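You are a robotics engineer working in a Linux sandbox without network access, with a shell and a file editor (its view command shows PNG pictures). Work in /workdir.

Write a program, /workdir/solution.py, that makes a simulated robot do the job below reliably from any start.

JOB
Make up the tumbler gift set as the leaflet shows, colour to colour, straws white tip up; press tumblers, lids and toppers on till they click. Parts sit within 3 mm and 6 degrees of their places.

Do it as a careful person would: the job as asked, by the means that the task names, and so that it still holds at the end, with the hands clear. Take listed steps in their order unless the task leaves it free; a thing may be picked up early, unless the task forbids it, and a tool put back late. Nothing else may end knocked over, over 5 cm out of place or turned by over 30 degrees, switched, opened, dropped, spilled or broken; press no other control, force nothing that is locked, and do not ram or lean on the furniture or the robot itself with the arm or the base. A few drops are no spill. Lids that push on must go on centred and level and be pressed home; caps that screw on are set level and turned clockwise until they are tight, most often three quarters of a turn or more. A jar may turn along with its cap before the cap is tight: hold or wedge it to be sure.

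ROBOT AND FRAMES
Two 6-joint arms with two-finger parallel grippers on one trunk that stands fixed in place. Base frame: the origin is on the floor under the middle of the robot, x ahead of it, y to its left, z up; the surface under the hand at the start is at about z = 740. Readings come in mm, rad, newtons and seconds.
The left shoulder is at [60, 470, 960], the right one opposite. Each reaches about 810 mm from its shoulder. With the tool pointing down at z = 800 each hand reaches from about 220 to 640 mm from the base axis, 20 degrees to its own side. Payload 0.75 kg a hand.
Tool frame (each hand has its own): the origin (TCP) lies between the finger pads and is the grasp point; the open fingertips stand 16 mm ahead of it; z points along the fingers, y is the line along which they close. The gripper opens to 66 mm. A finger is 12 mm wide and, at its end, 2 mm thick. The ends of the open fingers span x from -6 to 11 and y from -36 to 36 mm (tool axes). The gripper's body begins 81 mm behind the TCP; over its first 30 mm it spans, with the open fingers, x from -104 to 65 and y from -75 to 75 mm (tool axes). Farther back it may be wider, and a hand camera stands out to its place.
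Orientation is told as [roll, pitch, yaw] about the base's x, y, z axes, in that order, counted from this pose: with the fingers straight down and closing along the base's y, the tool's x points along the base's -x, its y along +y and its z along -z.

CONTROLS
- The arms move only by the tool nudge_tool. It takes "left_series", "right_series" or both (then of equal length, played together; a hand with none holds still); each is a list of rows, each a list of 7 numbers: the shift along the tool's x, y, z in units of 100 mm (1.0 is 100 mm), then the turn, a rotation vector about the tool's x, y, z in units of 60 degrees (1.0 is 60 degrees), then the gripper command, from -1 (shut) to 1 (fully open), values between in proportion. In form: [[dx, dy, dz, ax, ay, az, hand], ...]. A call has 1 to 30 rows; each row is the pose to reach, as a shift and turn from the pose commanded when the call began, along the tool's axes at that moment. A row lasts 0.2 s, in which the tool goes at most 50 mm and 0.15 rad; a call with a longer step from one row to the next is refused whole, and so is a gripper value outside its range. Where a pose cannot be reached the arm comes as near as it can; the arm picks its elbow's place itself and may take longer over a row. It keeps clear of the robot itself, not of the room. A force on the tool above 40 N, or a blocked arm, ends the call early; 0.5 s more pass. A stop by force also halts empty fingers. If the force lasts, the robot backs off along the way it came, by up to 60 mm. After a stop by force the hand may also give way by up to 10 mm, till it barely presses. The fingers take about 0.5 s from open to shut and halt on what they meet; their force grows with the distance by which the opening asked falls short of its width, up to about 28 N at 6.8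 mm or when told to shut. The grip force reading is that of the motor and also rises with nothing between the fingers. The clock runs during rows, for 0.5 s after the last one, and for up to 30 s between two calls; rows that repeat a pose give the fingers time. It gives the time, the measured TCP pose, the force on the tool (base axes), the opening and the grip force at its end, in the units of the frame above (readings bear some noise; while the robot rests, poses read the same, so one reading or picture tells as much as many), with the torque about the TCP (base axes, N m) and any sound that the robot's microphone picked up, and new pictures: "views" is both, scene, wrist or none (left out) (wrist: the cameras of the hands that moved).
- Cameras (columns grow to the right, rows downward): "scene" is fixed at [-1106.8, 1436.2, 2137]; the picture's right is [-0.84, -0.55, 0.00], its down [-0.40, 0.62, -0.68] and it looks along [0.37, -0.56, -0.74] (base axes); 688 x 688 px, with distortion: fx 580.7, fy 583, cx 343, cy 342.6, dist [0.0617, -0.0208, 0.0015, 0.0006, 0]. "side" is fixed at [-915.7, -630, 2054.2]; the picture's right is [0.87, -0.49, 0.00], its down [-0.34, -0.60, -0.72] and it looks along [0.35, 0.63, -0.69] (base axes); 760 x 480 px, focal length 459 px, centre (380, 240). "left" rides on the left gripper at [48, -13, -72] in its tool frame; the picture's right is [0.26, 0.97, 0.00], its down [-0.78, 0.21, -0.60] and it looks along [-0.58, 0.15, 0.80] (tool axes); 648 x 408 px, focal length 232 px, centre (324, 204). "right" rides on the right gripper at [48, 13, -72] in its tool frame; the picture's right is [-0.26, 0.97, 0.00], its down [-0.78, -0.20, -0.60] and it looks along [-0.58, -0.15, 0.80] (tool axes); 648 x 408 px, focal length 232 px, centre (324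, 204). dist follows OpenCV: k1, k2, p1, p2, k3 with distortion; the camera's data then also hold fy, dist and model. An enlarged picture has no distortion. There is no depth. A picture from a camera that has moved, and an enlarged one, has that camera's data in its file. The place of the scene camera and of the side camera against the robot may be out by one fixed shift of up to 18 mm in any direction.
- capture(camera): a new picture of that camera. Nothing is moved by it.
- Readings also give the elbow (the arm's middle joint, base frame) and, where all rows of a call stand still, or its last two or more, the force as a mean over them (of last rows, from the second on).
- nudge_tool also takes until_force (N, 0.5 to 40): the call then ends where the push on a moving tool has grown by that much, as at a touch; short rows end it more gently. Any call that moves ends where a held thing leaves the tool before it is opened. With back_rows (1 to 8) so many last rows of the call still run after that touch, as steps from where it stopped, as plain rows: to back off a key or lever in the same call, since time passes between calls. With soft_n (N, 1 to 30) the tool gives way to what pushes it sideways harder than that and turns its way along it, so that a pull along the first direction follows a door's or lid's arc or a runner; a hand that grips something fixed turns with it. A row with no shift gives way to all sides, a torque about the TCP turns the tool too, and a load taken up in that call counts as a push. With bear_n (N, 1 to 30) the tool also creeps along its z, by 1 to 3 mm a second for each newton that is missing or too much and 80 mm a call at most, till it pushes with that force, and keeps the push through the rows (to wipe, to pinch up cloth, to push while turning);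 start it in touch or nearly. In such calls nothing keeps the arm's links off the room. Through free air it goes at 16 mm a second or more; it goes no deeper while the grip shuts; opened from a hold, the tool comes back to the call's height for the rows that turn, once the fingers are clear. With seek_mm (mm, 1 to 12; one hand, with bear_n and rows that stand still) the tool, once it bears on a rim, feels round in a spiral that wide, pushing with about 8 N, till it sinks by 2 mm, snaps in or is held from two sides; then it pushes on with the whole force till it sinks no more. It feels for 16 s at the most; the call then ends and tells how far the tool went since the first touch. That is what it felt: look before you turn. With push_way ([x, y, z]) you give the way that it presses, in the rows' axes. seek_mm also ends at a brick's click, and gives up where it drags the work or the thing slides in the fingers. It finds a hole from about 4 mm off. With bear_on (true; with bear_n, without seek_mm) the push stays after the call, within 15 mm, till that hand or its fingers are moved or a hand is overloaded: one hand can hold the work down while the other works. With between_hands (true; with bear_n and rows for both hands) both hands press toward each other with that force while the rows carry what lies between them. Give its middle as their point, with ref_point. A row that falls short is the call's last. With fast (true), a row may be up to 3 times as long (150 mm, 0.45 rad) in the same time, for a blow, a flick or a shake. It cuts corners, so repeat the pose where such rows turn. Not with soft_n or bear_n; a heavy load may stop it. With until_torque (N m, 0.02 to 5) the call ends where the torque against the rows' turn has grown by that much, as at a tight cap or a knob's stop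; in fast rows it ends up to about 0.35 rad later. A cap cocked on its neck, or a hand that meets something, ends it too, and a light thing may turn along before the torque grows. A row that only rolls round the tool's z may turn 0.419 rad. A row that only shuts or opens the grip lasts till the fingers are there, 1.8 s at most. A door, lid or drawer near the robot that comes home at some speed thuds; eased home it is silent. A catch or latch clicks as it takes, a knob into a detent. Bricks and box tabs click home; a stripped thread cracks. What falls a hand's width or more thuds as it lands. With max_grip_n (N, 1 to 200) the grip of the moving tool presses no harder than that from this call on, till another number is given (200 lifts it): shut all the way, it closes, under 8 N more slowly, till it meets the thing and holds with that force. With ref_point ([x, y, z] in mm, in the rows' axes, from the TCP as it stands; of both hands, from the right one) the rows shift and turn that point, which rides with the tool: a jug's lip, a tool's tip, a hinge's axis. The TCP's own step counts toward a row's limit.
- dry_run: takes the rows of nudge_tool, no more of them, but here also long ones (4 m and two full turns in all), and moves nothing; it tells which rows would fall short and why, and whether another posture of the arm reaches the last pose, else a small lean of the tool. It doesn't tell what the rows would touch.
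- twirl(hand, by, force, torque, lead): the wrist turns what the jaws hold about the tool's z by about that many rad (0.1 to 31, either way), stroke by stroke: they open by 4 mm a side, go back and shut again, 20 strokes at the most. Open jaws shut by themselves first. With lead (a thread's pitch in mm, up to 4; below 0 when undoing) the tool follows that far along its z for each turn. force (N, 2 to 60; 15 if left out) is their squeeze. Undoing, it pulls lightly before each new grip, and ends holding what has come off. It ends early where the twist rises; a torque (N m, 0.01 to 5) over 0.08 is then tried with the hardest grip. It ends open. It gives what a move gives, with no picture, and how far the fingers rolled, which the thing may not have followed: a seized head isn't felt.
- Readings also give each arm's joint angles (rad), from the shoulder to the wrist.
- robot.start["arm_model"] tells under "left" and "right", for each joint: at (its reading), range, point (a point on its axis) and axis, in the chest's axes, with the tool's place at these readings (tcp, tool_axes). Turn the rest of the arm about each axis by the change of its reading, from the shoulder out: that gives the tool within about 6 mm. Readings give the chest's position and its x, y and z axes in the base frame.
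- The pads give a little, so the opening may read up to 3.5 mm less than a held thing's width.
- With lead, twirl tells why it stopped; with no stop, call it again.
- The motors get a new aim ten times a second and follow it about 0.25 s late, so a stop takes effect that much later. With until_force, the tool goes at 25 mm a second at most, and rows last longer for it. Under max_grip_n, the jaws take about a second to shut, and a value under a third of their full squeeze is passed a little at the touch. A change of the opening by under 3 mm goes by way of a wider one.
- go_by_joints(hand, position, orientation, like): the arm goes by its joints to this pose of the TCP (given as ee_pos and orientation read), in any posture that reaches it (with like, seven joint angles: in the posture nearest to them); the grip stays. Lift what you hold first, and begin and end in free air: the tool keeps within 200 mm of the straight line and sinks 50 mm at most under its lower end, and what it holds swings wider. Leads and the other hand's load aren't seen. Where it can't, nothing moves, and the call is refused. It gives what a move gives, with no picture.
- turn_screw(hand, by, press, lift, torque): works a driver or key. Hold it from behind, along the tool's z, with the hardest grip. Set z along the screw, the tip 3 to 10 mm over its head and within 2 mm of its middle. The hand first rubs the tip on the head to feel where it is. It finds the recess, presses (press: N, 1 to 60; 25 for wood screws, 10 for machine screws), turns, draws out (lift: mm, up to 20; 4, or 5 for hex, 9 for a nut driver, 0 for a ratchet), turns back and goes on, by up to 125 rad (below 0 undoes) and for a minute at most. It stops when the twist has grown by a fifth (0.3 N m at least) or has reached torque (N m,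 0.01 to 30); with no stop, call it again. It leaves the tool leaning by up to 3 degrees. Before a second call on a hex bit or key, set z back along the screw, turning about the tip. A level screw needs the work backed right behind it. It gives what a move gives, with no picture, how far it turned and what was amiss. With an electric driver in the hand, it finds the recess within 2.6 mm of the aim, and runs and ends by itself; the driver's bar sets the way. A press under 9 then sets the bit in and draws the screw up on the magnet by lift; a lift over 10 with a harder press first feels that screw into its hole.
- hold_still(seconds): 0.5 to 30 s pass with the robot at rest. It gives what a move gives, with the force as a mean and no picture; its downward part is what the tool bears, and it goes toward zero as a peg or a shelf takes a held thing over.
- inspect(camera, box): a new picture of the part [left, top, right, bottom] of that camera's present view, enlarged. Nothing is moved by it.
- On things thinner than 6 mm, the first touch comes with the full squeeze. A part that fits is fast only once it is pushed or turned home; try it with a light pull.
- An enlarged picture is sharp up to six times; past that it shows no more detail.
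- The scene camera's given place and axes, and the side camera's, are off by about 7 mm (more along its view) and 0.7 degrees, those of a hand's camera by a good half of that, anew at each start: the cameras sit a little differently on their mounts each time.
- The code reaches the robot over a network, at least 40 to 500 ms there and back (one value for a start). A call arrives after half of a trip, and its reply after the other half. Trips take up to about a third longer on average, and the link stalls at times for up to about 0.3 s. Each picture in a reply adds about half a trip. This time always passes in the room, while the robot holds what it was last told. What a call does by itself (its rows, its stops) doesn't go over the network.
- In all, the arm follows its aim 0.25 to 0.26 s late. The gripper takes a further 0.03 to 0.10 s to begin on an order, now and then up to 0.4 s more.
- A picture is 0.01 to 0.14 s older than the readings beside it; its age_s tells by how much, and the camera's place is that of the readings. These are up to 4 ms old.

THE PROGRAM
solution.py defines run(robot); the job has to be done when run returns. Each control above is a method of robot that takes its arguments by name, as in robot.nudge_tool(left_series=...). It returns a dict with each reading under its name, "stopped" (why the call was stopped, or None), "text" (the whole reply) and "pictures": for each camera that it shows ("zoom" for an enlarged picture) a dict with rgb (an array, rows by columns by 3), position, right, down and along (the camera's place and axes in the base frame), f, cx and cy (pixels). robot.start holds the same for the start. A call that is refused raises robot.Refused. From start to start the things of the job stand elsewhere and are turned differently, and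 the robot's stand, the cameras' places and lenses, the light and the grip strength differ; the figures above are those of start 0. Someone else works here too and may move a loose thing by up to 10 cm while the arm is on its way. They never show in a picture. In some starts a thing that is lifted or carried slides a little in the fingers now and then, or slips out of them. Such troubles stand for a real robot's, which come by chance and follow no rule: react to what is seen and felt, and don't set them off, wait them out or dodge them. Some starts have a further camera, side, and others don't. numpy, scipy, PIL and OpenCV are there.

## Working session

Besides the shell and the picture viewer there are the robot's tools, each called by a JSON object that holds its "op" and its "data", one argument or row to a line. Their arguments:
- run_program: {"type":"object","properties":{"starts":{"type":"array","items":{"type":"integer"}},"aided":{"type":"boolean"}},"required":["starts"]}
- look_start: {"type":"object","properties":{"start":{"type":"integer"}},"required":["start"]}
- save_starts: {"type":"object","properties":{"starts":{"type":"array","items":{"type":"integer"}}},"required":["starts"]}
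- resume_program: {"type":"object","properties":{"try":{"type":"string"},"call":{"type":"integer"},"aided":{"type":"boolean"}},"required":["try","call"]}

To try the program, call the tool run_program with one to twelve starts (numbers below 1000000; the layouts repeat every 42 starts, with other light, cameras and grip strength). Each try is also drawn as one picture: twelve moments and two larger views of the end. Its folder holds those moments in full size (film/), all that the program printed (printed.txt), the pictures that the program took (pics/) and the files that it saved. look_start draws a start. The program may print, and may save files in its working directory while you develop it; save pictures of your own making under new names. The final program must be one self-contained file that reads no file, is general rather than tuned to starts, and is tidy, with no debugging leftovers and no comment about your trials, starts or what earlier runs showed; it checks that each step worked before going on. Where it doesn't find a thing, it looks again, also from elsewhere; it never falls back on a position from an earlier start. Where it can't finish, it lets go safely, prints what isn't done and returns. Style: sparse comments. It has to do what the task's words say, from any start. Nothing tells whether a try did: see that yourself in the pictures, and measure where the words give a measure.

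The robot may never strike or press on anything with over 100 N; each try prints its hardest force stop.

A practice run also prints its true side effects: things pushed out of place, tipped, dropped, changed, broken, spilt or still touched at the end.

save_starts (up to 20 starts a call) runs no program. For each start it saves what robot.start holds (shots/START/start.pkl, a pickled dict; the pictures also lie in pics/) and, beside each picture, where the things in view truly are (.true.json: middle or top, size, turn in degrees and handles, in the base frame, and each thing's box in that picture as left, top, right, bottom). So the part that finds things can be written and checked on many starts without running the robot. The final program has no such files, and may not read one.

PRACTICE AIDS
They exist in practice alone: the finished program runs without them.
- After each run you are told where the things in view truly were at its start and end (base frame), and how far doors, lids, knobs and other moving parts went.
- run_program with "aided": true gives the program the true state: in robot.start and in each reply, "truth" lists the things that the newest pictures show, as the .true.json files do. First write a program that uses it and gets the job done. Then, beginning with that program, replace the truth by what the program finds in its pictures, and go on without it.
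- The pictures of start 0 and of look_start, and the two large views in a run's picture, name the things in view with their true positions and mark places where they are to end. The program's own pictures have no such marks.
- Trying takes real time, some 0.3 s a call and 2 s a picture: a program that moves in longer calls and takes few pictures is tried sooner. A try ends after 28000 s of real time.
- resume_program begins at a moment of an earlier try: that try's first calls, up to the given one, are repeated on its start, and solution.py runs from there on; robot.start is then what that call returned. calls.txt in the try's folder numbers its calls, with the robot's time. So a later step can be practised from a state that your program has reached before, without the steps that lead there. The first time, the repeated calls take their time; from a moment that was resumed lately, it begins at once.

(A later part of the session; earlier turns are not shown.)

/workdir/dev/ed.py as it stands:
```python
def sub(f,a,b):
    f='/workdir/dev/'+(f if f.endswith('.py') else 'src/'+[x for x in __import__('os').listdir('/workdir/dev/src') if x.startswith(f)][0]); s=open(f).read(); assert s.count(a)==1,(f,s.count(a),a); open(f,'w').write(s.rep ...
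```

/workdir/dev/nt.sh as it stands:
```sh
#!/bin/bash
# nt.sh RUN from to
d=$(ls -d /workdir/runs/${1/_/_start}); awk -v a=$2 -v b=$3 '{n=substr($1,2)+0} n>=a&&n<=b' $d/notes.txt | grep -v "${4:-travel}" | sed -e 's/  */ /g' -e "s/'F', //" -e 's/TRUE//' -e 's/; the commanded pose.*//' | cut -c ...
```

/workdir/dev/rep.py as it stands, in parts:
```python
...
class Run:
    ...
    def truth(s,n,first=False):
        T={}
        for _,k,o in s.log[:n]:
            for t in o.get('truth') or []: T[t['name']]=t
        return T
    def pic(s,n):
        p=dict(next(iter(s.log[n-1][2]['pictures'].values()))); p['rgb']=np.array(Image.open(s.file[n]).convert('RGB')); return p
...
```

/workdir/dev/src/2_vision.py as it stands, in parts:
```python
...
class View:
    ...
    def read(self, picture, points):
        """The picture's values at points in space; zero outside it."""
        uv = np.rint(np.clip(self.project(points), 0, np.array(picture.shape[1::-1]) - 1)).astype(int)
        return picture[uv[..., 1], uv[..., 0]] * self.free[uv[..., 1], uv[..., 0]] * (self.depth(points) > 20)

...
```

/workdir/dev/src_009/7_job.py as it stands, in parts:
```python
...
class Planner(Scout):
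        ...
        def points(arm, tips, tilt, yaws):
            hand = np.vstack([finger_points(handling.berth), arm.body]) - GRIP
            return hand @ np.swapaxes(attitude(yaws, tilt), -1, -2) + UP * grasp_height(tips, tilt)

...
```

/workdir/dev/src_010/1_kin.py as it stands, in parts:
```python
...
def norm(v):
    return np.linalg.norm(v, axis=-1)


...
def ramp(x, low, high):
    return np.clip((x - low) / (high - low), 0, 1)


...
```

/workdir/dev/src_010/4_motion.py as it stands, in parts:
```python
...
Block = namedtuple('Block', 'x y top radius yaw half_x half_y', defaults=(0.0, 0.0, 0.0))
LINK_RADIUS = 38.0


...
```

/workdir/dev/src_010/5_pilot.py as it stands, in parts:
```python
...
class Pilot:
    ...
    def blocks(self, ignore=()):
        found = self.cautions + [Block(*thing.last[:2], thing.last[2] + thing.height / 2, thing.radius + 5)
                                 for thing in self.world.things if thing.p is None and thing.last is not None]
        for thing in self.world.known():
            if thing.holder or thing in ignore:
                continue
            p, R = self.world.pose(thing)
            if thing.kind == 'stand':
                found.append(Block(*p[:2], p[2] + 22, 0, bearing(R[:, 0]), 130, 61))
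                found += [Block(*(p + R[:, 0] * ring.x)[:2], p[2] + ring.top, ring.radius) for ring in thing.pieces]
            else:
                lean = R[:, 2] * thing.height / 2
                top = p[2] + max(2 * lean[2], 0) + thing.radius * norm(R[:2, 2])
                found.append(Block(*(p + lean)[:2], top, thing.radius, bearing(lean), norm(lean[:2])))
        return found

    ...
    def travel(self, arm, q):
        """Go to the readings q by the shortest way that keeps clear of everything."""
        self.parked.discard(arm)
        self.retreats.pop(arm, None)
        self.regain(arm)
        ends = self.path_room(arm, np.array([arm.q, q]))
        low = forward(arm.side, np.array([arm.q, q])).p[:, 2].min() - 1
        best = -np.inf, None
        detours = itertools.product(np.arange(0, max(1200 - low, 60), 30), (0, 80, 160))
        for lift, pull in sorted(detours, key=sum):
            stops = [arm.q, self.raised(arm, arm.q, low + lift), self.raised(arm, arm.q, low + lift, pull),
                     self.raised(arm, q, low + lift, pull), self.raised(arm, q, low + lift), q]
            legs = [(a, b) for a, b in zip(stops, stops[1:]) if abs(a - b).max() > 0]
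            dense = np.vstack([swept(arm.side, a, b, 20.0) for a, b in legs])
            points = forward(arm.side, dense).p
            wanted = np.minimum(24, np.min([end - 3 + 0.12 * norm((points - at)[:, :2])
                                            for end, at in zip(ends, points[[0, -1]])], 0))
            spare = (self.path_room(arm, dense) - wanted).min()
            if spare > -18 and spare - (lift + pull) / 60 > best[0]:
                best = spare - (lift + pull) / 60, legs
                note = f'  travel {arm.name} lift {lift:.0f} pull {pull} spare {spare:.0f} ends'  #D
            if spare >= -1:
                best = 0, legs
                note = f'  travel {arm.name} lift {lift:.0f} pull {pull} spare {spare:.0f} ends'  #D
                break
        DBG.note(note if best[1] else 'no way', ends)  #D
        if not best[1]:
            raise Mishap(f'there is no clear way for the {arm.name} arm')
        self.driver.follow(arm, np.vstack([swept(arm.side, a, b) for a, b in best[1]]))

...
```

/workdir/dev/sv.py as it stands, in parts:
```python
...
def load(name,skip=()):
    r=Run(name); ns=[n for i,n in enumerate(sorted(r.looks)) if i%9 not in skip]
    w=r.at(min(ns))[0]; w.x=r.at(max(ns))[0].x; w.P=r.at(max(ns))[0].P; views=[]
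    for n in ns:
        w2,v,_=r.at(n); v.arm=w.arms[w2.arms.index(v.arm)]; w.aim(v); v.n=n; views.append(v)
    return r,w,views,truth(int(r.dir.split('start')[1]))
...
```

View /workdir/start0/pics/000_side.png

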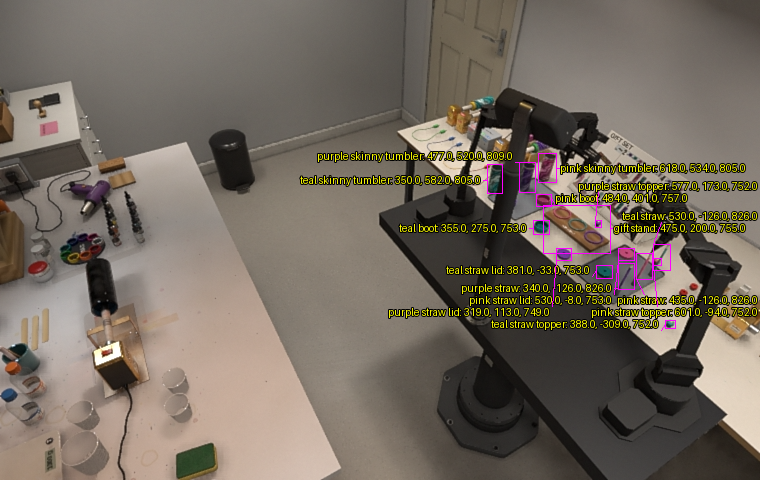

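```bash
cd /workdir; python3 - <<'EOF'
import pickle,cv2,numpy as np
s=pickle.load(open('shots/0/start.pkl','rb')); ims=[]
def proj(p,X):
    d=(np.array(X,float)-p['position'])@np.array([p['right'],p['down'],p['along']]).T
    uv=d[:,:2]/d[:,2:]
    if 'dist' in p and p['dist'] is not None:
        r2=(uv**2).sum(1,keepdims=True); uv=uv*(1+p['dist'][0]*r2+p['dist'][1]*r2**2)
    return uv*p['f']+[p['cx'],p['cy']]
for c,box in (('scene',(130,130,560,560)),('side',(330,50,760,480))):
    p=s['pictures'][c]; im=np.clip(255*(p['rgb']/255.)**.6,0,255).astype(np.uint8)[...,::-1].copy(); k=1.7; im=cv2.resize(im,None,fx=k,fy=k,interpolation=cv2.INTER_CUBIC)
    for poly,col in (([(-200,-600,880),(130,-600,880),(130,600,880),(-200,600,880),(-200,-600,880)],(0,255,0)),([(-100,0,880),(-100,0,1500)],(0,0,255)),([(0,0,1500),(-100,0,1500)],(0,0,255))):
        cv2.polylines(im,[np.int32(proj(p,poly)*k)],False,col,1)
    b=np.int32(np.array(box)*k); ims.append(im[b[1]:b[1]+730,b[0]:b[0]+730])
cv2.imwrite('pics/m.png',np.hstack(ims))
EOF
```

```text
(no output)
```

View /workdir/pics/m.png

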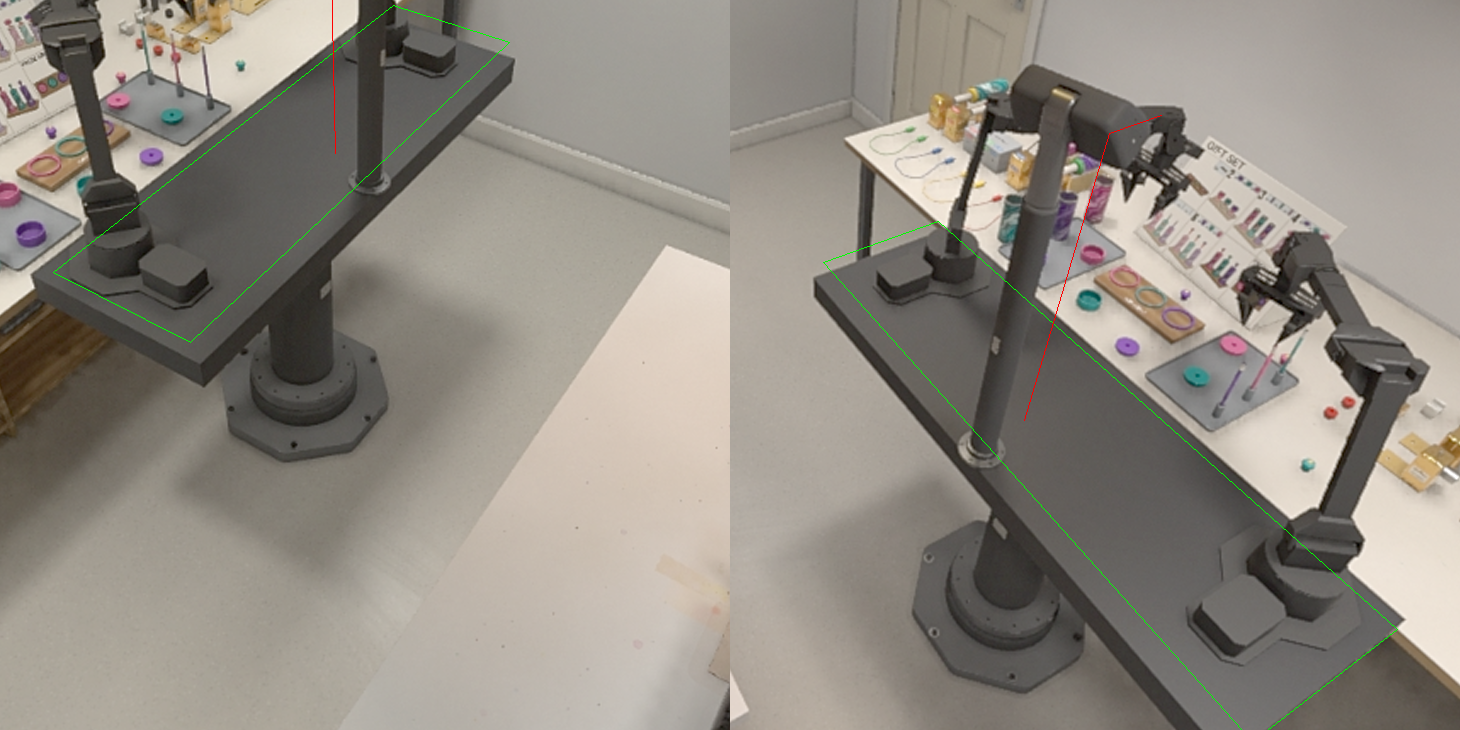

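```bash
cd /workdir; python3 - <<'EOF'
import pickle,cv2,numpy as np
s=pickle.load(open('shots/0/start.pkl','rb'))
def ray(c,u,v):
    p=s['pictures'][c]; b={'scene':(130,130),'side':(330,50)}[c]; uv=(np.array([u,v])/1.7+b-[p['cx'],p['cy']])/p['f']
    if c=='scene': r2=uv@uv; uv=uv/(1+.0617*r2-.0208*r2**2)
    d=uv[0]*np.array(p['right'])+uv[1]*np.array(p['down'])+p['along']; return np.array(p['position']),d/np.linalg.norm(d)
A=0;b=0
for o,d in (ray('scene',203,360),ray('side',85,277)):
    M=np.eye(3)-np.outer(d,d); A=A+M; b=b+M@o
X=np.linalg.solve(A,b); print(X)
for a in (('scene',35,272),('scene',515,60),('side',1403-730,622)):
    o,d=ray(*a); print(o+d*(X[2]-o[2])/d[2])
EOF
```

```text
[-223.17417802  599.533732    846.68408837]
[192.66011912 596.73145907 846.68408837]
[-225.87925899 -589.53635591  846.68408837]
[ 178.85355586 -596.66854468  846.68408837]
```

```bash
cd /workdir; cat > /tmp/e.py <<'EOF'
exec(open('/workdir/dev/ed.py').read())
sub('4','''LINK_RADIUS = 38.0
''','''TRUNK = Block(-20, 0, 852, 0, 0, 210, 600)
LINK_RADIUS = 38.0
''')
sub('5','''        found = self.cautions + [Block(*thing.last[:2], thing.last[2] + thing.height / 2, thing.radius + 5)
                                 for thing in self.world.things if thing.p is None and thing.last is not None]
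''','''        found = [TRUNK] + self.cautions
        found += [Block(*thing.last[:2], thing.last[2] + thing.height / 2, thing.radius + 5)
                  for thing in self.world.things if thing.p is None and thing.last is not None]
''')
EOF
python3 /tmp/e.py; bash dev/nt.sh 010_7 505 610 servo | cut -c1-220; cat dev/tt.py
```

```text
[505] sightings 0.72 [470.6 212. 773.4] [ 0.9 -0.3 -0. ] 0.19 [410. 168.4 866.6] [-0.7 -0.6 0.4] 0.61 [480.6 201.1 773.9] [-0.8 0.6 -0. ] 0.65 [473.2 193.3 805.9] [-0.7 -0.3 0.7] 0.49 [410.7 224.7 826
[505] travel right lift 0 pull 0 spare 36 ends [60. 60.]
[506] travel left lift 0 pull 0 spare 36 ends [60. 60.]
[508] travel left lift 0 pull 0 spare 16 ends [60. 60.]
[510] travel left lift 0 pull 0 spare 29 ends [60. 53.1]
[512] travel left lift 0 pull 0 spare 31 ends [53.8 60. ]
[513] travel right lift 0 pull 0 spare 31 ends [60. 54.9]
[515] pose 0.83 merit -503 [467.4 213.4 775.6] [-0.9 0.3 -0.1] ['129 0.12', '218 0.24', '240 0.12', '138 0.11']
[515] pose 0.82 merit -345 [470.6 212.1 776.1] [ 0.9 -0.3 0.1] ['135 0.12', '123 0.36', '139 0.12', '138 0.14']
[515] pose 0.78 merit -253 [493.3 203.5 804.4] [ 0.5 0.1 -0.9] ['85 0.19', '100 0.17', '88 0.06', '72 0.11']
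[515] pose 0.75 merit -561 [484.6 209.7 810.1] [-0.4 0.1 0.9] ['132 0.05', '216 0.09', '181 0.03', '120 0.09']
[515] travel right lift 0 pull 0 spare 36 ends [59.2 60. ]
[516] travel left lift 0 pull 0 spare 34 ends [60. 57.7]
[518] travel left lift 0 pull 0 spare 26 ends [57.3 50.1]
[520] travel left lift 0 pull 0 spare 21 ends [50.5 53. ]
[522] travel left lift 0 pull 0 spare 30 ends [52.1 60. ]
[523] travel right lift 0 pull 0 spare 35 ends [60. 59.]
[525] pose 0.80 merit 26 [464.1 214.1 790.5] [-0.9 0.3 -0.3] ['128 0.52', '78 0.58', '135 0.53', '115 0.50']
[525] pose 0.79 merit -281 [468. 213.8 780.9] [ 1. -0.2 -0.1] ['114 0.18', '88 0.07', '136 0.38', '125 0.10']
[525] pose 0.78 merit -697 [488.8 203.1 806.9] [-0.6 -0.1 0.8] ['208 0.09', '209 0.07', '204 0.08', '202 0.06']
[525] pose 0.78 merit -372 [489.1 202.1 804.3] [ 0.5 0. -0.9] ['91 0.08', '105 0.03', '125 0.08', '97 0.03']
[525] pose 0.71 merit -387 [474.8 214.9 779.8] [ 0.8 -0.6 -0.1] ['126 0.10', '89 0.09', '134 0.12', '148 0.13']
[525] pose 0.71 merit -475 [466.5 213.8 787.3] [-0.8 0.6 0.1] ['181 0.13', '81 0.04', '198 0.11', '139 0.09']
[525] located purple tumbler [464.1 214.1 790.5] [-88. 32. -34.9]  [468.0, 217.0, 790.0] z[742.0, 839.0] tilt 70 yaw -109.0
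[525] purple tumbler: left cost 8.2 tilt 130 yaw -196 h 45 axis z -0.35 None [300. -70. 850.]
[525] travel right lift 0 pull 0 spare 36 ends [60. 60.]
[526] travel left lift 0 pull 0 spare 3 ends [60. 26.]
[528] look l f466 purple tumbler 109 0.81 3
[530] look l f428 purple tumbler 112 0.77 2
[532] look l f368 purple tumbler 125 0.62 2
[533] gap 53.0 ([-1.0, 0.5, -0.2], 20.0)
[535] retry Fit(seen=108, share=np.float64(0.42592592592592593), surprise=np.float64(0.3573841515461176))
[535] look l f232 purple tumbler 108 0.43 0 !!
[535] held cost 3.4 tilt 131 h 44 None [300. -70. 850.] (np.float64(109.63988127143482), array([-0.8, 0.5, -0.3]))
[535] travel left lift 0 pull 0 spare 2 ends [-33.9 59. ]
[538] retry Fit(seen=105, share=np.float64(0.3047619047619048), surprise=np.float64(1.7412383396580993))
[538] look l f232 purple tumbler 105 0.30 2 !!
[538] travel right lift 30 pull 0 spare 5 ends [60. 28.6]
[540] retry Fit(seen=194, share=np.float64(0.36082474226804123), surprise=np.float64(7.229725058652958))
[540] look r f443 purple tumbler 194 0.36 7 !!
[540] MISHAP purple tumbler: the purple tumbler is not where it was
[541] held cost 7.4 tilt 131 h 44 None [300. -70. 850.] (np.float64(109.63988127143482), array([-0.8, 0.5, -0.3]))
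[541] travel right lift 30 pull 0 spare 4 ends [28.3 60. ]
[542] travel left lift 0 pull 0 spare 35 ends [60. 58.9]
[544] retry Fit(seen=106, share=np.float64(0.3113207547169811), surprise=np.float64(0.7327414540068977))
[544] look l f232 purple tumbler 106 0.31 1 !!
[544] travel right lift 30 pull 0 spare 6 ends [60. 29.9]
[546] retry Fit(seen=197, share=np.float64(0.23857868020304568), surprise=np.float64(5.3261720807088135))
[546] look r f446 purple tumbler 197 0.24 5 !!
[546] MISHAP purple tumbler: the purple tumbler is not where it was
[547] travel left lift 0 pull 0 spare 6 ends [31.2 40. ]
[551] TEXT None ['heard: thud, thud']
[551] teal boot: left cost 3.1 tilt 21 yaw -130 h 20 axis z 1.00 None None
[551] travel right lift 30 pull 0 spare 6 ends [30.3 60. ]
[552] travel left lift 150 pull 0 spare 3 ends [26.5 21.7]
[554] look l f511 teal boot 106 0.99 0
[556] look l f463 teal boot 108 1.00 0
[558] look l f431 teal boot 93 1.00 0
[560] gap 59.0 ([-5.5, 3.0, -0.4], 20.2)
[562] look l f232 teal boot 72 1.00 0
[562] held cost 1.5 tilt 21 h 20 None None None
[562] travel left lift 60 pull 0 spare 2 ends [21.5 25.3]
[564] look l f232 stand 131 0.01 0 !! | teal boot 65 1.00 0
[564] observe cost 5.2 doubt 1.4 at 133
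[564] travel right lift 0 pull 0 spare 13 ends [60. 50.6]
[566] look l f448 stand 120 0.00 0 !! | teal boot 83 1.00 0
[567] look r f988 stand 236 0.00 0 !! | teal boot 60 0.90 1
[567] MISHAP teal boot: the stand is not where it was
[569] travel left lift 0 pull 0 spare 8 ends [24.7 60. ]
[570] travel right lift 0 pull 0 spare 36 ends [60. 60.]
[572] travel right lift 0 pull 0 spare 36 ends [60. 60.]
[574] travel right lift 0 pull 0 spare 36 ends [60. 60.]
[576] review stand ['332 0.01 0', '312 0.01 0', '268 0.01 0']
[576] review purple boot ['30 0.03 0', '37 0.00 0', '33 0.00 0']
[576] travel right lift 0 pull 0 spare 36 ends [60. 60.]
[578] travel right lift 0 pull 0 spare 36 ends [60. 60.]
[580] travel right lift 0 pull 0 spare 36 ends [60. 60.]
[582] travel right lift 0 pull 0 spare 36 ends [60. 60.]
[584] travel right lift 0 pull 0 spare 36 ends [60. 60.]
[586] travel right lift 0 pull 0 spare 36 ends [60. 60.]
[588] travel right lift 0 pull 0 spare 36 ends [60. 60.]
[590] travel right lift 0 pull 0 spare 36 ends [60. 60.]
[592] travel right lift 0 pull 0 spare 36 ends [60. 60.]
[594] travel right lift 0 pull 0 spare 36 ends [60. 60.]
[596] travel right lift 0 pull 0 spare 36 ends [60. 60.]
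[598] travel right lift 0 pull 0 spare 36 ends [60. 60.]
[600] travel right lift 0 pull 0 spare 36 ends [60. 60.]
[602] MISHAP teal boot: the stand was not found
[603] held cost 1.4 tilt 21 h 20 None None None
[603] travel right lift 0 pull 0 spare 36 ends [60. 60.]
[604] travel left lift 0 pull 0 spare 3 ends [60. 26.]
[606] look l f232 stand 136 0.01 0 !! | teal boot 67 0.97 0
[606] observe cost 7.2 doubt 2.6 at 135
[606] travel right lift 0 pull 0 spare 18 ends [60. 60.]
[608] look l f443 stand 123 0.00 0 !! | teal boot 84 0.99 0
[609] look r f932 stand 179 0.01 0 !! | teal boot 55 1.00 2
[609] MISHAP teal boot: the stand is not where it was
# true track of a thing: tt.py RUN name
import sys,pickle,glob
D=pickle.load(open(glob.glob('/workdir/runs/'+sys.argv[1].replace('_','_start'))[0]+'/log.pkl','rb'))
for name in sys.argv[2:]:
  last=None; print(name)
  for i,(n,k,o) in enumerate(D['log']):
    for t in o.get('truth') or []:
        if all(x in t['name'] for x in name.split(':')) and (name.endswith('straw')==t['name'].endswith('straw')):
            c=(t['centre'],t['tilt'])
            if last is None or max(abs(a-b) for a,b in zip(c[0],last[0]))>2 or abs(c[1]-last[1])>4: print(f"{i+1}:{[int(x) for x in c[0]]}t{c[1]}",end=' '); last=c
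  print()
```

```bash
cd /workdir; cat > /tmp/e.py <<'EOF'
exec(open('/workdir/dev/ed.py').read())
sub('5','''            wanted = np.minimum(24, np.min([end - 3 + 0.12 * norm((points - at)[:, :2])
                                            for end, at in zip(ends, points[[0, -1]])], 0))
''','''            aside = norm((points[:, None] - points[[0, -1]])[..., :2])
            wanted = (np.where(ends < 0, ends * ramp(aside, 25, 10), ends) - 3 + 0.12 * aside).min(1).clip(max=24)
''')
EOF
python3 /tmp/e.py; bash dev/nt.sh 010_1 555 577 | cut -c1-200; python3 dev/tt.py 010_1 purple:straw; K=1 python3 dev/rep.py 010_1 569 573 577 579; cp pics/m.png /tmp/a.png; K=1 python3 dev/rep.py 010_7 535 540;  python3 -c "
import cv2,numpy as np; cv2.imwrite('pics/m.png',np.vstack([cv2.imread('/tmp/a.png'),cv2.imread('pics/m.png')]))"
```

```text
[557] sightings 0.83 [406.9 53.7 752.7] [-0.5 -0.8 0.1]
[567] pose 0.92 merit 40 [404.5 49.5 753.6] [-0.5 -0.8 0.1] ['92 0.64', '102 0.58', '108 0.49', '108 0.50']
[567] pose 0.92 merit 9 [417.7 70.4 750.4] [ 0.5 0.8 -0.1] ['108 0.54', '109 0.48', '94 0.56', '92 0.47']
[567] located purple straw [404.5 49.5 753.6] [-52.9 -83.8 13.3]  [408.0, 53.0, 755.0] z[740.0, 769.0] tilt 97 yaw 27.0
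[567] purple straw: right cost 3.4 tilt -80 yaw 58 h 112 axis z 0.13 None [300. 70. 850.]
[569] look r f355 purple straw 105 0.50 0
[571] look r f330 purple straw 113 0.48 0
[571] servo [1.4 1.5 4.3]
[573] look r f306 purple straw 117 0.46 0
[573] servo [0.1 1.3 2.3]
[574] servo [0.2 0.5 1.5]
[575] gap 6.8 ([-4.9, -8.2, 0.5], 29.0)
[577] retry Fit(seen=48, share=np.float64(0.20833333333333334), surprise=np.float64(0.2972554250926634))
[577] look r f232 purple straw 48 0.21 0 !!
[577] held cost 2.7 tilt -79 h 111 None [300. 70. 850.] (np.float64(151.6398812714348), array([ 0.9, 0.4, -0. ]))
purple:straw
1:[367, -124, 826]t0 542:[366, -124, 875]t0 544:[408, 53, 755]t97 576:[408, 53, 782]t97 578:[324, 92, 850]t86 601:[326, 93, 853]t86 602:[336, -83, 837]t124 603:[365, -123, 862]t179 605:[372, -120, 862]t175 606:[516, -146, 748]t90 
569 [('purple straw', Fit(seen=105, share=np.float64(0.5047619047619047), surprise=np.float64(0.17208359241478444)))]
573 [('purple straw', Fit(seen=117, share=np.float64(0.46153846153846156), surprise=np.float64(0.24000015435821861)))]
577 [('purple straw', Fit(seen=48, share=np.float64(0.20833333333333334), surprise=np.float64(0.2972554250926634)))]
579 [('purple straw', Fit(seen=48, share=np.float64(0.20833333333333334), surprise=np.float64(0.13475183964599563)))]
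535 [('purple tumbler', Fit(seen=107, share=np.float64(0.4672897196261682), surprise=np.float64(0.7913395634411939)))]
540 [('purple tumbler', Fit(seen=193, share=np.float64(0.5647668393782384), surprise=np.float64(5.599430416379978)))]
```

View /workdir/pics/m.png

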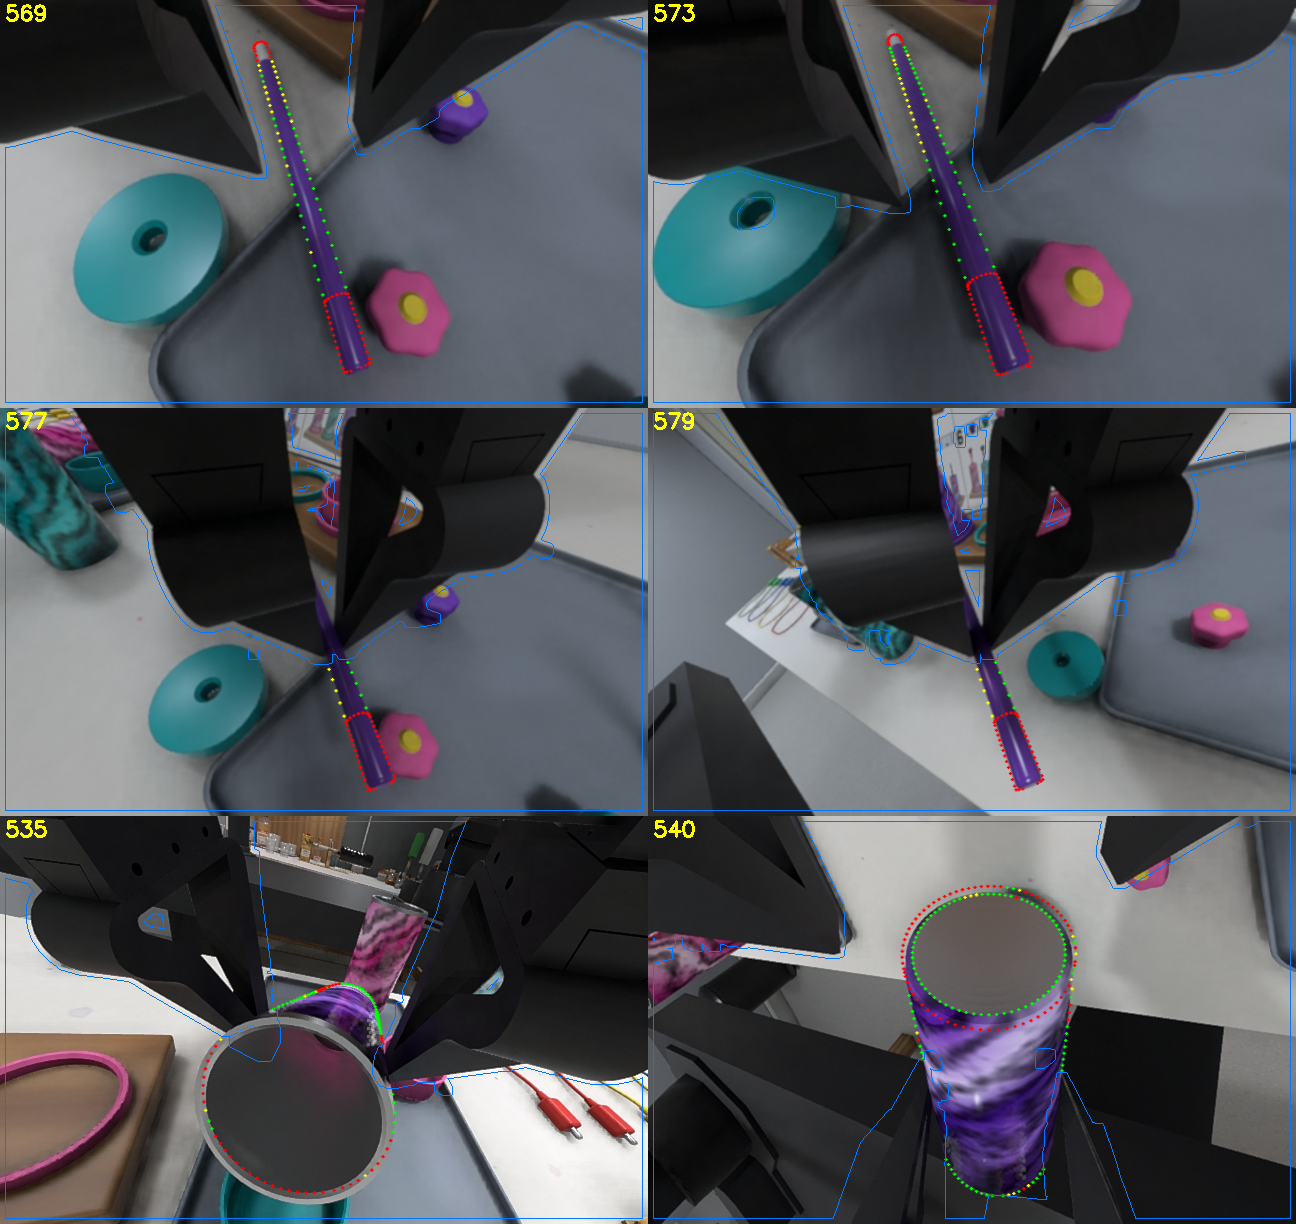

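```bash
cd /workdir; for r in 009_4 009_2 009_9 009_11 010_0 010_1 010_7 010_23; do echo == $r; grep -h -e "located" -e "not found" -e "dropped" -e " sightings" -e "  pose" runs/${r/_/_start}/notes.txt | awk '{k=$1" "$2; if($2=="pose"||$2=="sightings"){ if(k!=last) printf "%s ", k} else {print substr($0,1,150)}; last=k}' | sed 's/  */ /g'; done
```

```text
== 009_4
[285] MISHAP pink tumbler: the pink tumbler was not found
[336] MISHAP pink tumbler: the pink tumbler was not found
[611] MISHAP teal topper: the teal topper was not found
== 009_2
[640] MISHAP pink topper: the pink topper was not found
[691] MISHAP pink topper: the pink topper was not found
== 009_9
== 009_11
[471] MISHAP pink straw: the pink straw was not found
[522] MISHAP pink straw: the pink straw was not found
== 010_0
[55] sightings [61] pose [61] located purple boot [403.7 416. 756.8] [ 0. 0.1 100. ] TRUE [410.0, 416.0, 757.0] z[744.0, 770.0] tilt 0 yaw 114.0
[227] sightings [233] pose [274] sightings [281] pose [281] located pink tumbler [611.9 535.2 805.5] [ -1.4 -1. 100. ] TRUE [618.0, 534.0, 805.0] z[740.0, 870.0] tilt 0 yaw -15.0
[291] sightings [297] pose [338] sightings [345] pose [345] MISHAP pink tumbler: the pink tumbler was not found
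[353] sightings [359] pose [400] sightings [407] pose [407] located pink tumbler [611.6 535.3 805.1] [ -0.3 -0.4 100. ] TRUE [618.0, 534.0, 805.0] z[740.0, 870.0] tilt 0 yaw -15.0
== 010_1
[55] dropped test 5 19 [445.7 460.7 856. ]
[59] dropped pink boot [452.8 447.6 837.2]
[66] sightings [72] pose [72] located pink boot [439.1 459.2 757.1] [ 0.2 -0.1 100. ] TRUE [439.0, 462.0, 757.0] z[744.0, 770.0] tilt 0 yaw 27.0
[111] dropped test 13 15 [529.7 206.3 944.7]
[115] dropped pink tumbler [520.6 129.6 824.8]
[125] sightings [132] pose [138] pose [179] sightings [186] pose [192] pose [192] MISHAP pink tumbler: the pink tumbler was not found
[203] sightings [210] pose [216] pose [257] sightings [264] pose [264] MISHAP pink tumbler: the pink tumbler was not found
[275] sightings [282] pose [288] pose [329] sightings [336] pose [336] MISHAP pink tumbler: the pink tumbler was not found
[348] sightings [354] pose [354] located teal boot [537. 389.9 756.8] [ -0. -0.3 100. ] TRUE [538.0, 393.0, 757.0] z[744.0, 770.0] tilt 0 yaw -89.0
[364] sightings [370] pose [370] located teal boot [533.8 390.3 757.6] [ -0.2 0.3 -100. ] TRUE [535.0, 394.0, 757.0] z[744.0, 770.0] tilt 0 yaw -89.0
[380] sightings [386] pose [386] located teal boot [562.8 392.2 757.7] [ -0.1 0.1 -100. ] TRUE [564.0, 396.0, 757.0] z[744.0, 770.0] tilt 0 yaw -120.0
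[478] dropped test 6 15 [322.1 142.6 915.3]
[482] dropped purple lid [313.6 149.1 912. ]
[492] sightings [502] pose [502] located purple lid [317. 143.6 749. ] [ 0.4 0.1 100. ] TRUE [320.0, 147.0, 749.0] z[740.0, 758.0] tilt 0 yaw -165.0
[543] dropped test 13 26 [ 397.4 36.2 1005.8]
[547] dropped purple straw [428.7 92.6 862.4]
[557] sightings [567] pose [567] located purple straw [404.5 49.5 753.6] [-52.9 -83.8 13.3] TRUE [408.0, 53.0, 755.0] z[740.0, 769.0] tilt 97 yaw 27.0
== 010_7
[56] dropped test flip [408. 216. 892.]
[60] dropped pink boot [423. 226.6 900.9]
[71] sightings [78] pose [85] pose [127] sightings [134] pose [144] pose [144] MISHAP pink boot: the pink boot was not found
[155] sightings [162] pose [169] pose [211] sightings [218] pose [228] pose [228] MISHAP pink boot: the pink boot was not found
[239] sightings [246] pose [253] pose [295] sightings [302] pose [312] pose [312] MISHAP pink boot: the pink boot was not found
[355] dropped test flip [330. 96. 837.]
[359] dropped purple tumbler [366. 194.7 879.6]
[369] sightings [379] pose [421] sightings [431] pose [441] pose [441] MISHAP purple tumbler: the purple tumbler was not found
[453] sightings [463] pose [505] sightings [515] pose [525] pose [525] located purple tumbler [464.1 214.1 790.5] [-88. 32. -34.9] TRUE [468.0, 217.0, 790.0] z[742.0, 839.0] tilt 70 yaw -109.0
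[602] MISHAP teal boot: the stand was not found
[644] MISHAP teal boot: the stand was not found
[713] MISHAP None: the stand was not found
[775] MISHAP None: the stand was not found
== 010_23
```

```bash
cd /workdir; python3 dev/tt.py 009_4 pink:tumbler teal:topper | cut -c1-700; python3 dev/tt.py 009_2 pink:topper| cut -c1-500; python3 dev/tt.py 009_11 pink:straw| cut -c1-500; python3 dev/tt.py 010_1 pink:tumbler; python3 dev/tt.py 010_7 pink:boot purple:tumbler pink:tumbler; cat > /tmp/a.py <<'EOF'
import sys,os; sys.argv=['x']; __name__='x'; os.environ['OFFLINE']='1'
exec(open('/workdir/dev/rep.py').read())
r=Run('010_7'); print(r.truth(525)['purple skinny tumbler'])
for name in ('009_4','009_2','009_11','010_0','010_1','010_7'):
    r=Run(name); ns=[n for n in sorted(r.looks) if not pickle.loads(r.looks[n])['want'] and n>46]
    print(name,' '.join(f"{n}{'z' if r.pic(n)['f']>240 else ''}" for n in ns)[:900])
EOF
python3 /tmp/a.py
```

```text
pink:tumbler
1:[372, 394, 805]t0 232:[373, 394, 833]t0 234:[373, 472, 771]t86 
teal:topper
1:[379, -176, 756]t0 512:[378, -175, 784]t1 514:[483, -2, 979]t5 522:[479, 11, 958]t1 525:[478, 14, 953]t6 527:[479, 15, 944]t6 529:[479, 14, 939]t6 531:[477, 23, 920]t7 532:[477, 17, 927]t5 534:[476, 23, 919]t2 535:[475, 16, 923]t2 537:[476, 15, 919]t0 540:[476, 22, 919]t2 541:[476, 16, 919]t0 
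pink:topper
1:[447, -227, 756]t0 553:[449, -224, 757]t3 554:[449, -225, 786]t3 556:[295, -149, 840]t33 557:[462, 145, 972]t3 565:[461, 145, 962]t3 568:[460, 146, 958]t3 569:[459, 146, 963]t3 570:[460, 145, 956]t3 574:[460, 145, 960]t3 577:[457, 137, 957]t4 580:[457, 137, 960]t4 582:[456, 135, 948]t3 586:[456, 135, 945]t3 587:[459, 145, 945]t7 591:[459, 142, 945]t6 
pink:straw
1:[435, -326, 826]t0 395:[434, -327, 876]t0 397:[457, -152, 1062]t13 398:[470, 73, 1017]t1 406:[472, 75, 997]t0 409:[473, 75, 992]t0 411:[473, 74, 982]t0 413:[472, 76, 861]t0 
pink:tumbler
1:[330, 495, 809]t0 110:[330, 495, 837]t0 112:[534, 303, 826]t44 113:[543, 342, 796]t90 355:[542, 336, 796]t91 359:[541, 340, 796]t90 371:[540, 355, 802]t103 375:[398, 476, 770]t90 405:[397, 479, 770]t90 
pink:boot
1:[422, 209, 757]t0 53:[424, 208, 786]t1 55:[417, 303, 949]t61 56:[417, 223, 895]t114 57:[396, 307, 774]t52 354:[414, 313, 757]t0 
purple:tumbler
1:[450, 316, 809]t0 352:[451, 315, 839]t0 354:[415, 255, 995]t79 355:[349, 140, 856]t111 356:[468, 217, 790]t70 534:[468, 217, 819]t69 536:[420, 58, 815]t31 537:[319, -75, 854]t96 543:[323, -74, 855]t96 548:[311, 88, 848]t50 549:[309, 87, 809]t50 550:[173, 77, 543]t139 551:[495, 530, 27]t90 
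pink:tumbler
1:[314, 273, 809]t0 62:[325, 279, 809]t0 
{'name': 'purple skinny tumbler', 'centre': [468.0, 217.0, 790.0], 'size': [54.0, 53.0, 130.0], 'yaw': -109.0, 'tilt': 70, 'foot_top_z': [742.0, 839.0]}
009_4 47 49 51 53 55 57 59 61 63 65 68 70 72 74 76 78 80 82 84 86 89 91 93 240 242 244 246 248 250 252 254 256 258 260 262 264 267 269 271 273 275 277 279 281 283 285 291 293 295 297 299 301 303 305 307 309 311 313 315 318 320 322 324 326 328 330 332 334 336 554 556 558 565 567 569 572 574 576 578 580 582 584 586 588 590 593 595 597 599 601 603 605 607 609 611
009_2 47 49 51 595 597 599 601 603 605 607 609 611 613 615 617 619 622 624 626 628 630 632 634 636 638 640 646 648 650 652 654 656 658 660 662 664 666 668 670 673 675 677 679 681 683 685 687 689 691
009_11 256 258 260 426 428 430 432 434 436 438 440 442 444 446 448 450 453 455 457 459 461 463 465 467 469 471 477 479 481 483 485 487 489 491 493 495 497 499 501 504 506 508 510 512 514 516 518 520 522
010_0 51 53 55 57z 59z 61z 223 225 227 229z 231z 233z 235 237 239 241 243 245 247 249 251 253 256 258 260 262 264 266 268 270 272 274 277z 279z 281z 287 289 291 293z 295z 297z 299 301 303 305 307 309 311 313 315 317 320 322 324 326 328 330 332 334 336 338 341z 343z 345z 349 351 353 355z 357z 359z 361 363 365 367 369 371 373 375 377 379 382 384 386 388 390 392 394 396 398 400 403z 405z 407z 765z 767z 769z 772z
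010_1 62 64 66 68z 70z 72z 118 120 122 125 128z 130z 132z 134z 136z 138z 140 142 144 146 148 150 152 154 156 158 161 163 165 167 169 171 173 175 177 179 182z 184z 186z 188z 190z 192z 196 198 200 203 206z 208z 210z 212z 214z 216z 218 220 222 224 226 228 230 232 234 236 239 241 243 245 247 249 251 253 255 257 260z 262z 264z 268 270 272 275 278z 280z 282z 284z 286z 288z 290 292 294 296 298 300 302 304 306 308 311 313 315 317 319 321 323 325 327 329 332z 334z 336z 344 346 348 350z 352z 354z 360 362 364 366z 368z 370z 376 378 380 382z 384z 386z 485 487 489 492 495z 497z 499z 502z 550 552 554 557 560z 562z 564z 567z 614z 616z 618z 621z
010_7 64 66 68 71 74z 76z 78z 81z 83z 85z 88 90 92 94 96 98 100 102 104 106 109 111 113 115 117 119 121 123 125 127 130z 132z 134z 137z 139z 141z 144z 148 150 152 155 158z 160z 162z 165z 167z 169z 172 174 176 178 180 182 184 186 188 190 193 195 197 199 201 203 205 207 209 211 214z 216z 218z 221z 223z 225z 228z 232 234 236 239 242z 244z 246z 249z 251z 253z 256 258 260 262 264 266 268 270 272 274 277 279 281 283 285 287 289 291 293 295 298z 300z 302z 305z 307z 309z 312z 362 364 366 369 372z 374z 376z 379z 382 384 386 388 390 392 394 396 398 400 403 405 407 409 411 413 415 417 419 421 424z 426z 428z 431z 434z 436z 438z 441z 446 448 450 453 456z 458z 460z 463z 466 468 470 472 474 476 478 480 482 484 487 489 491 493 495 497 499 501 503 505 508z 510z 512z 515z 518z 520z 522z 525z 572z 574z 576z 578 580 582 584 586 588 590 592 594 596 598 600 602 614z 616z 618z 620 622 624 626 628 630 632 634 636 638
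```

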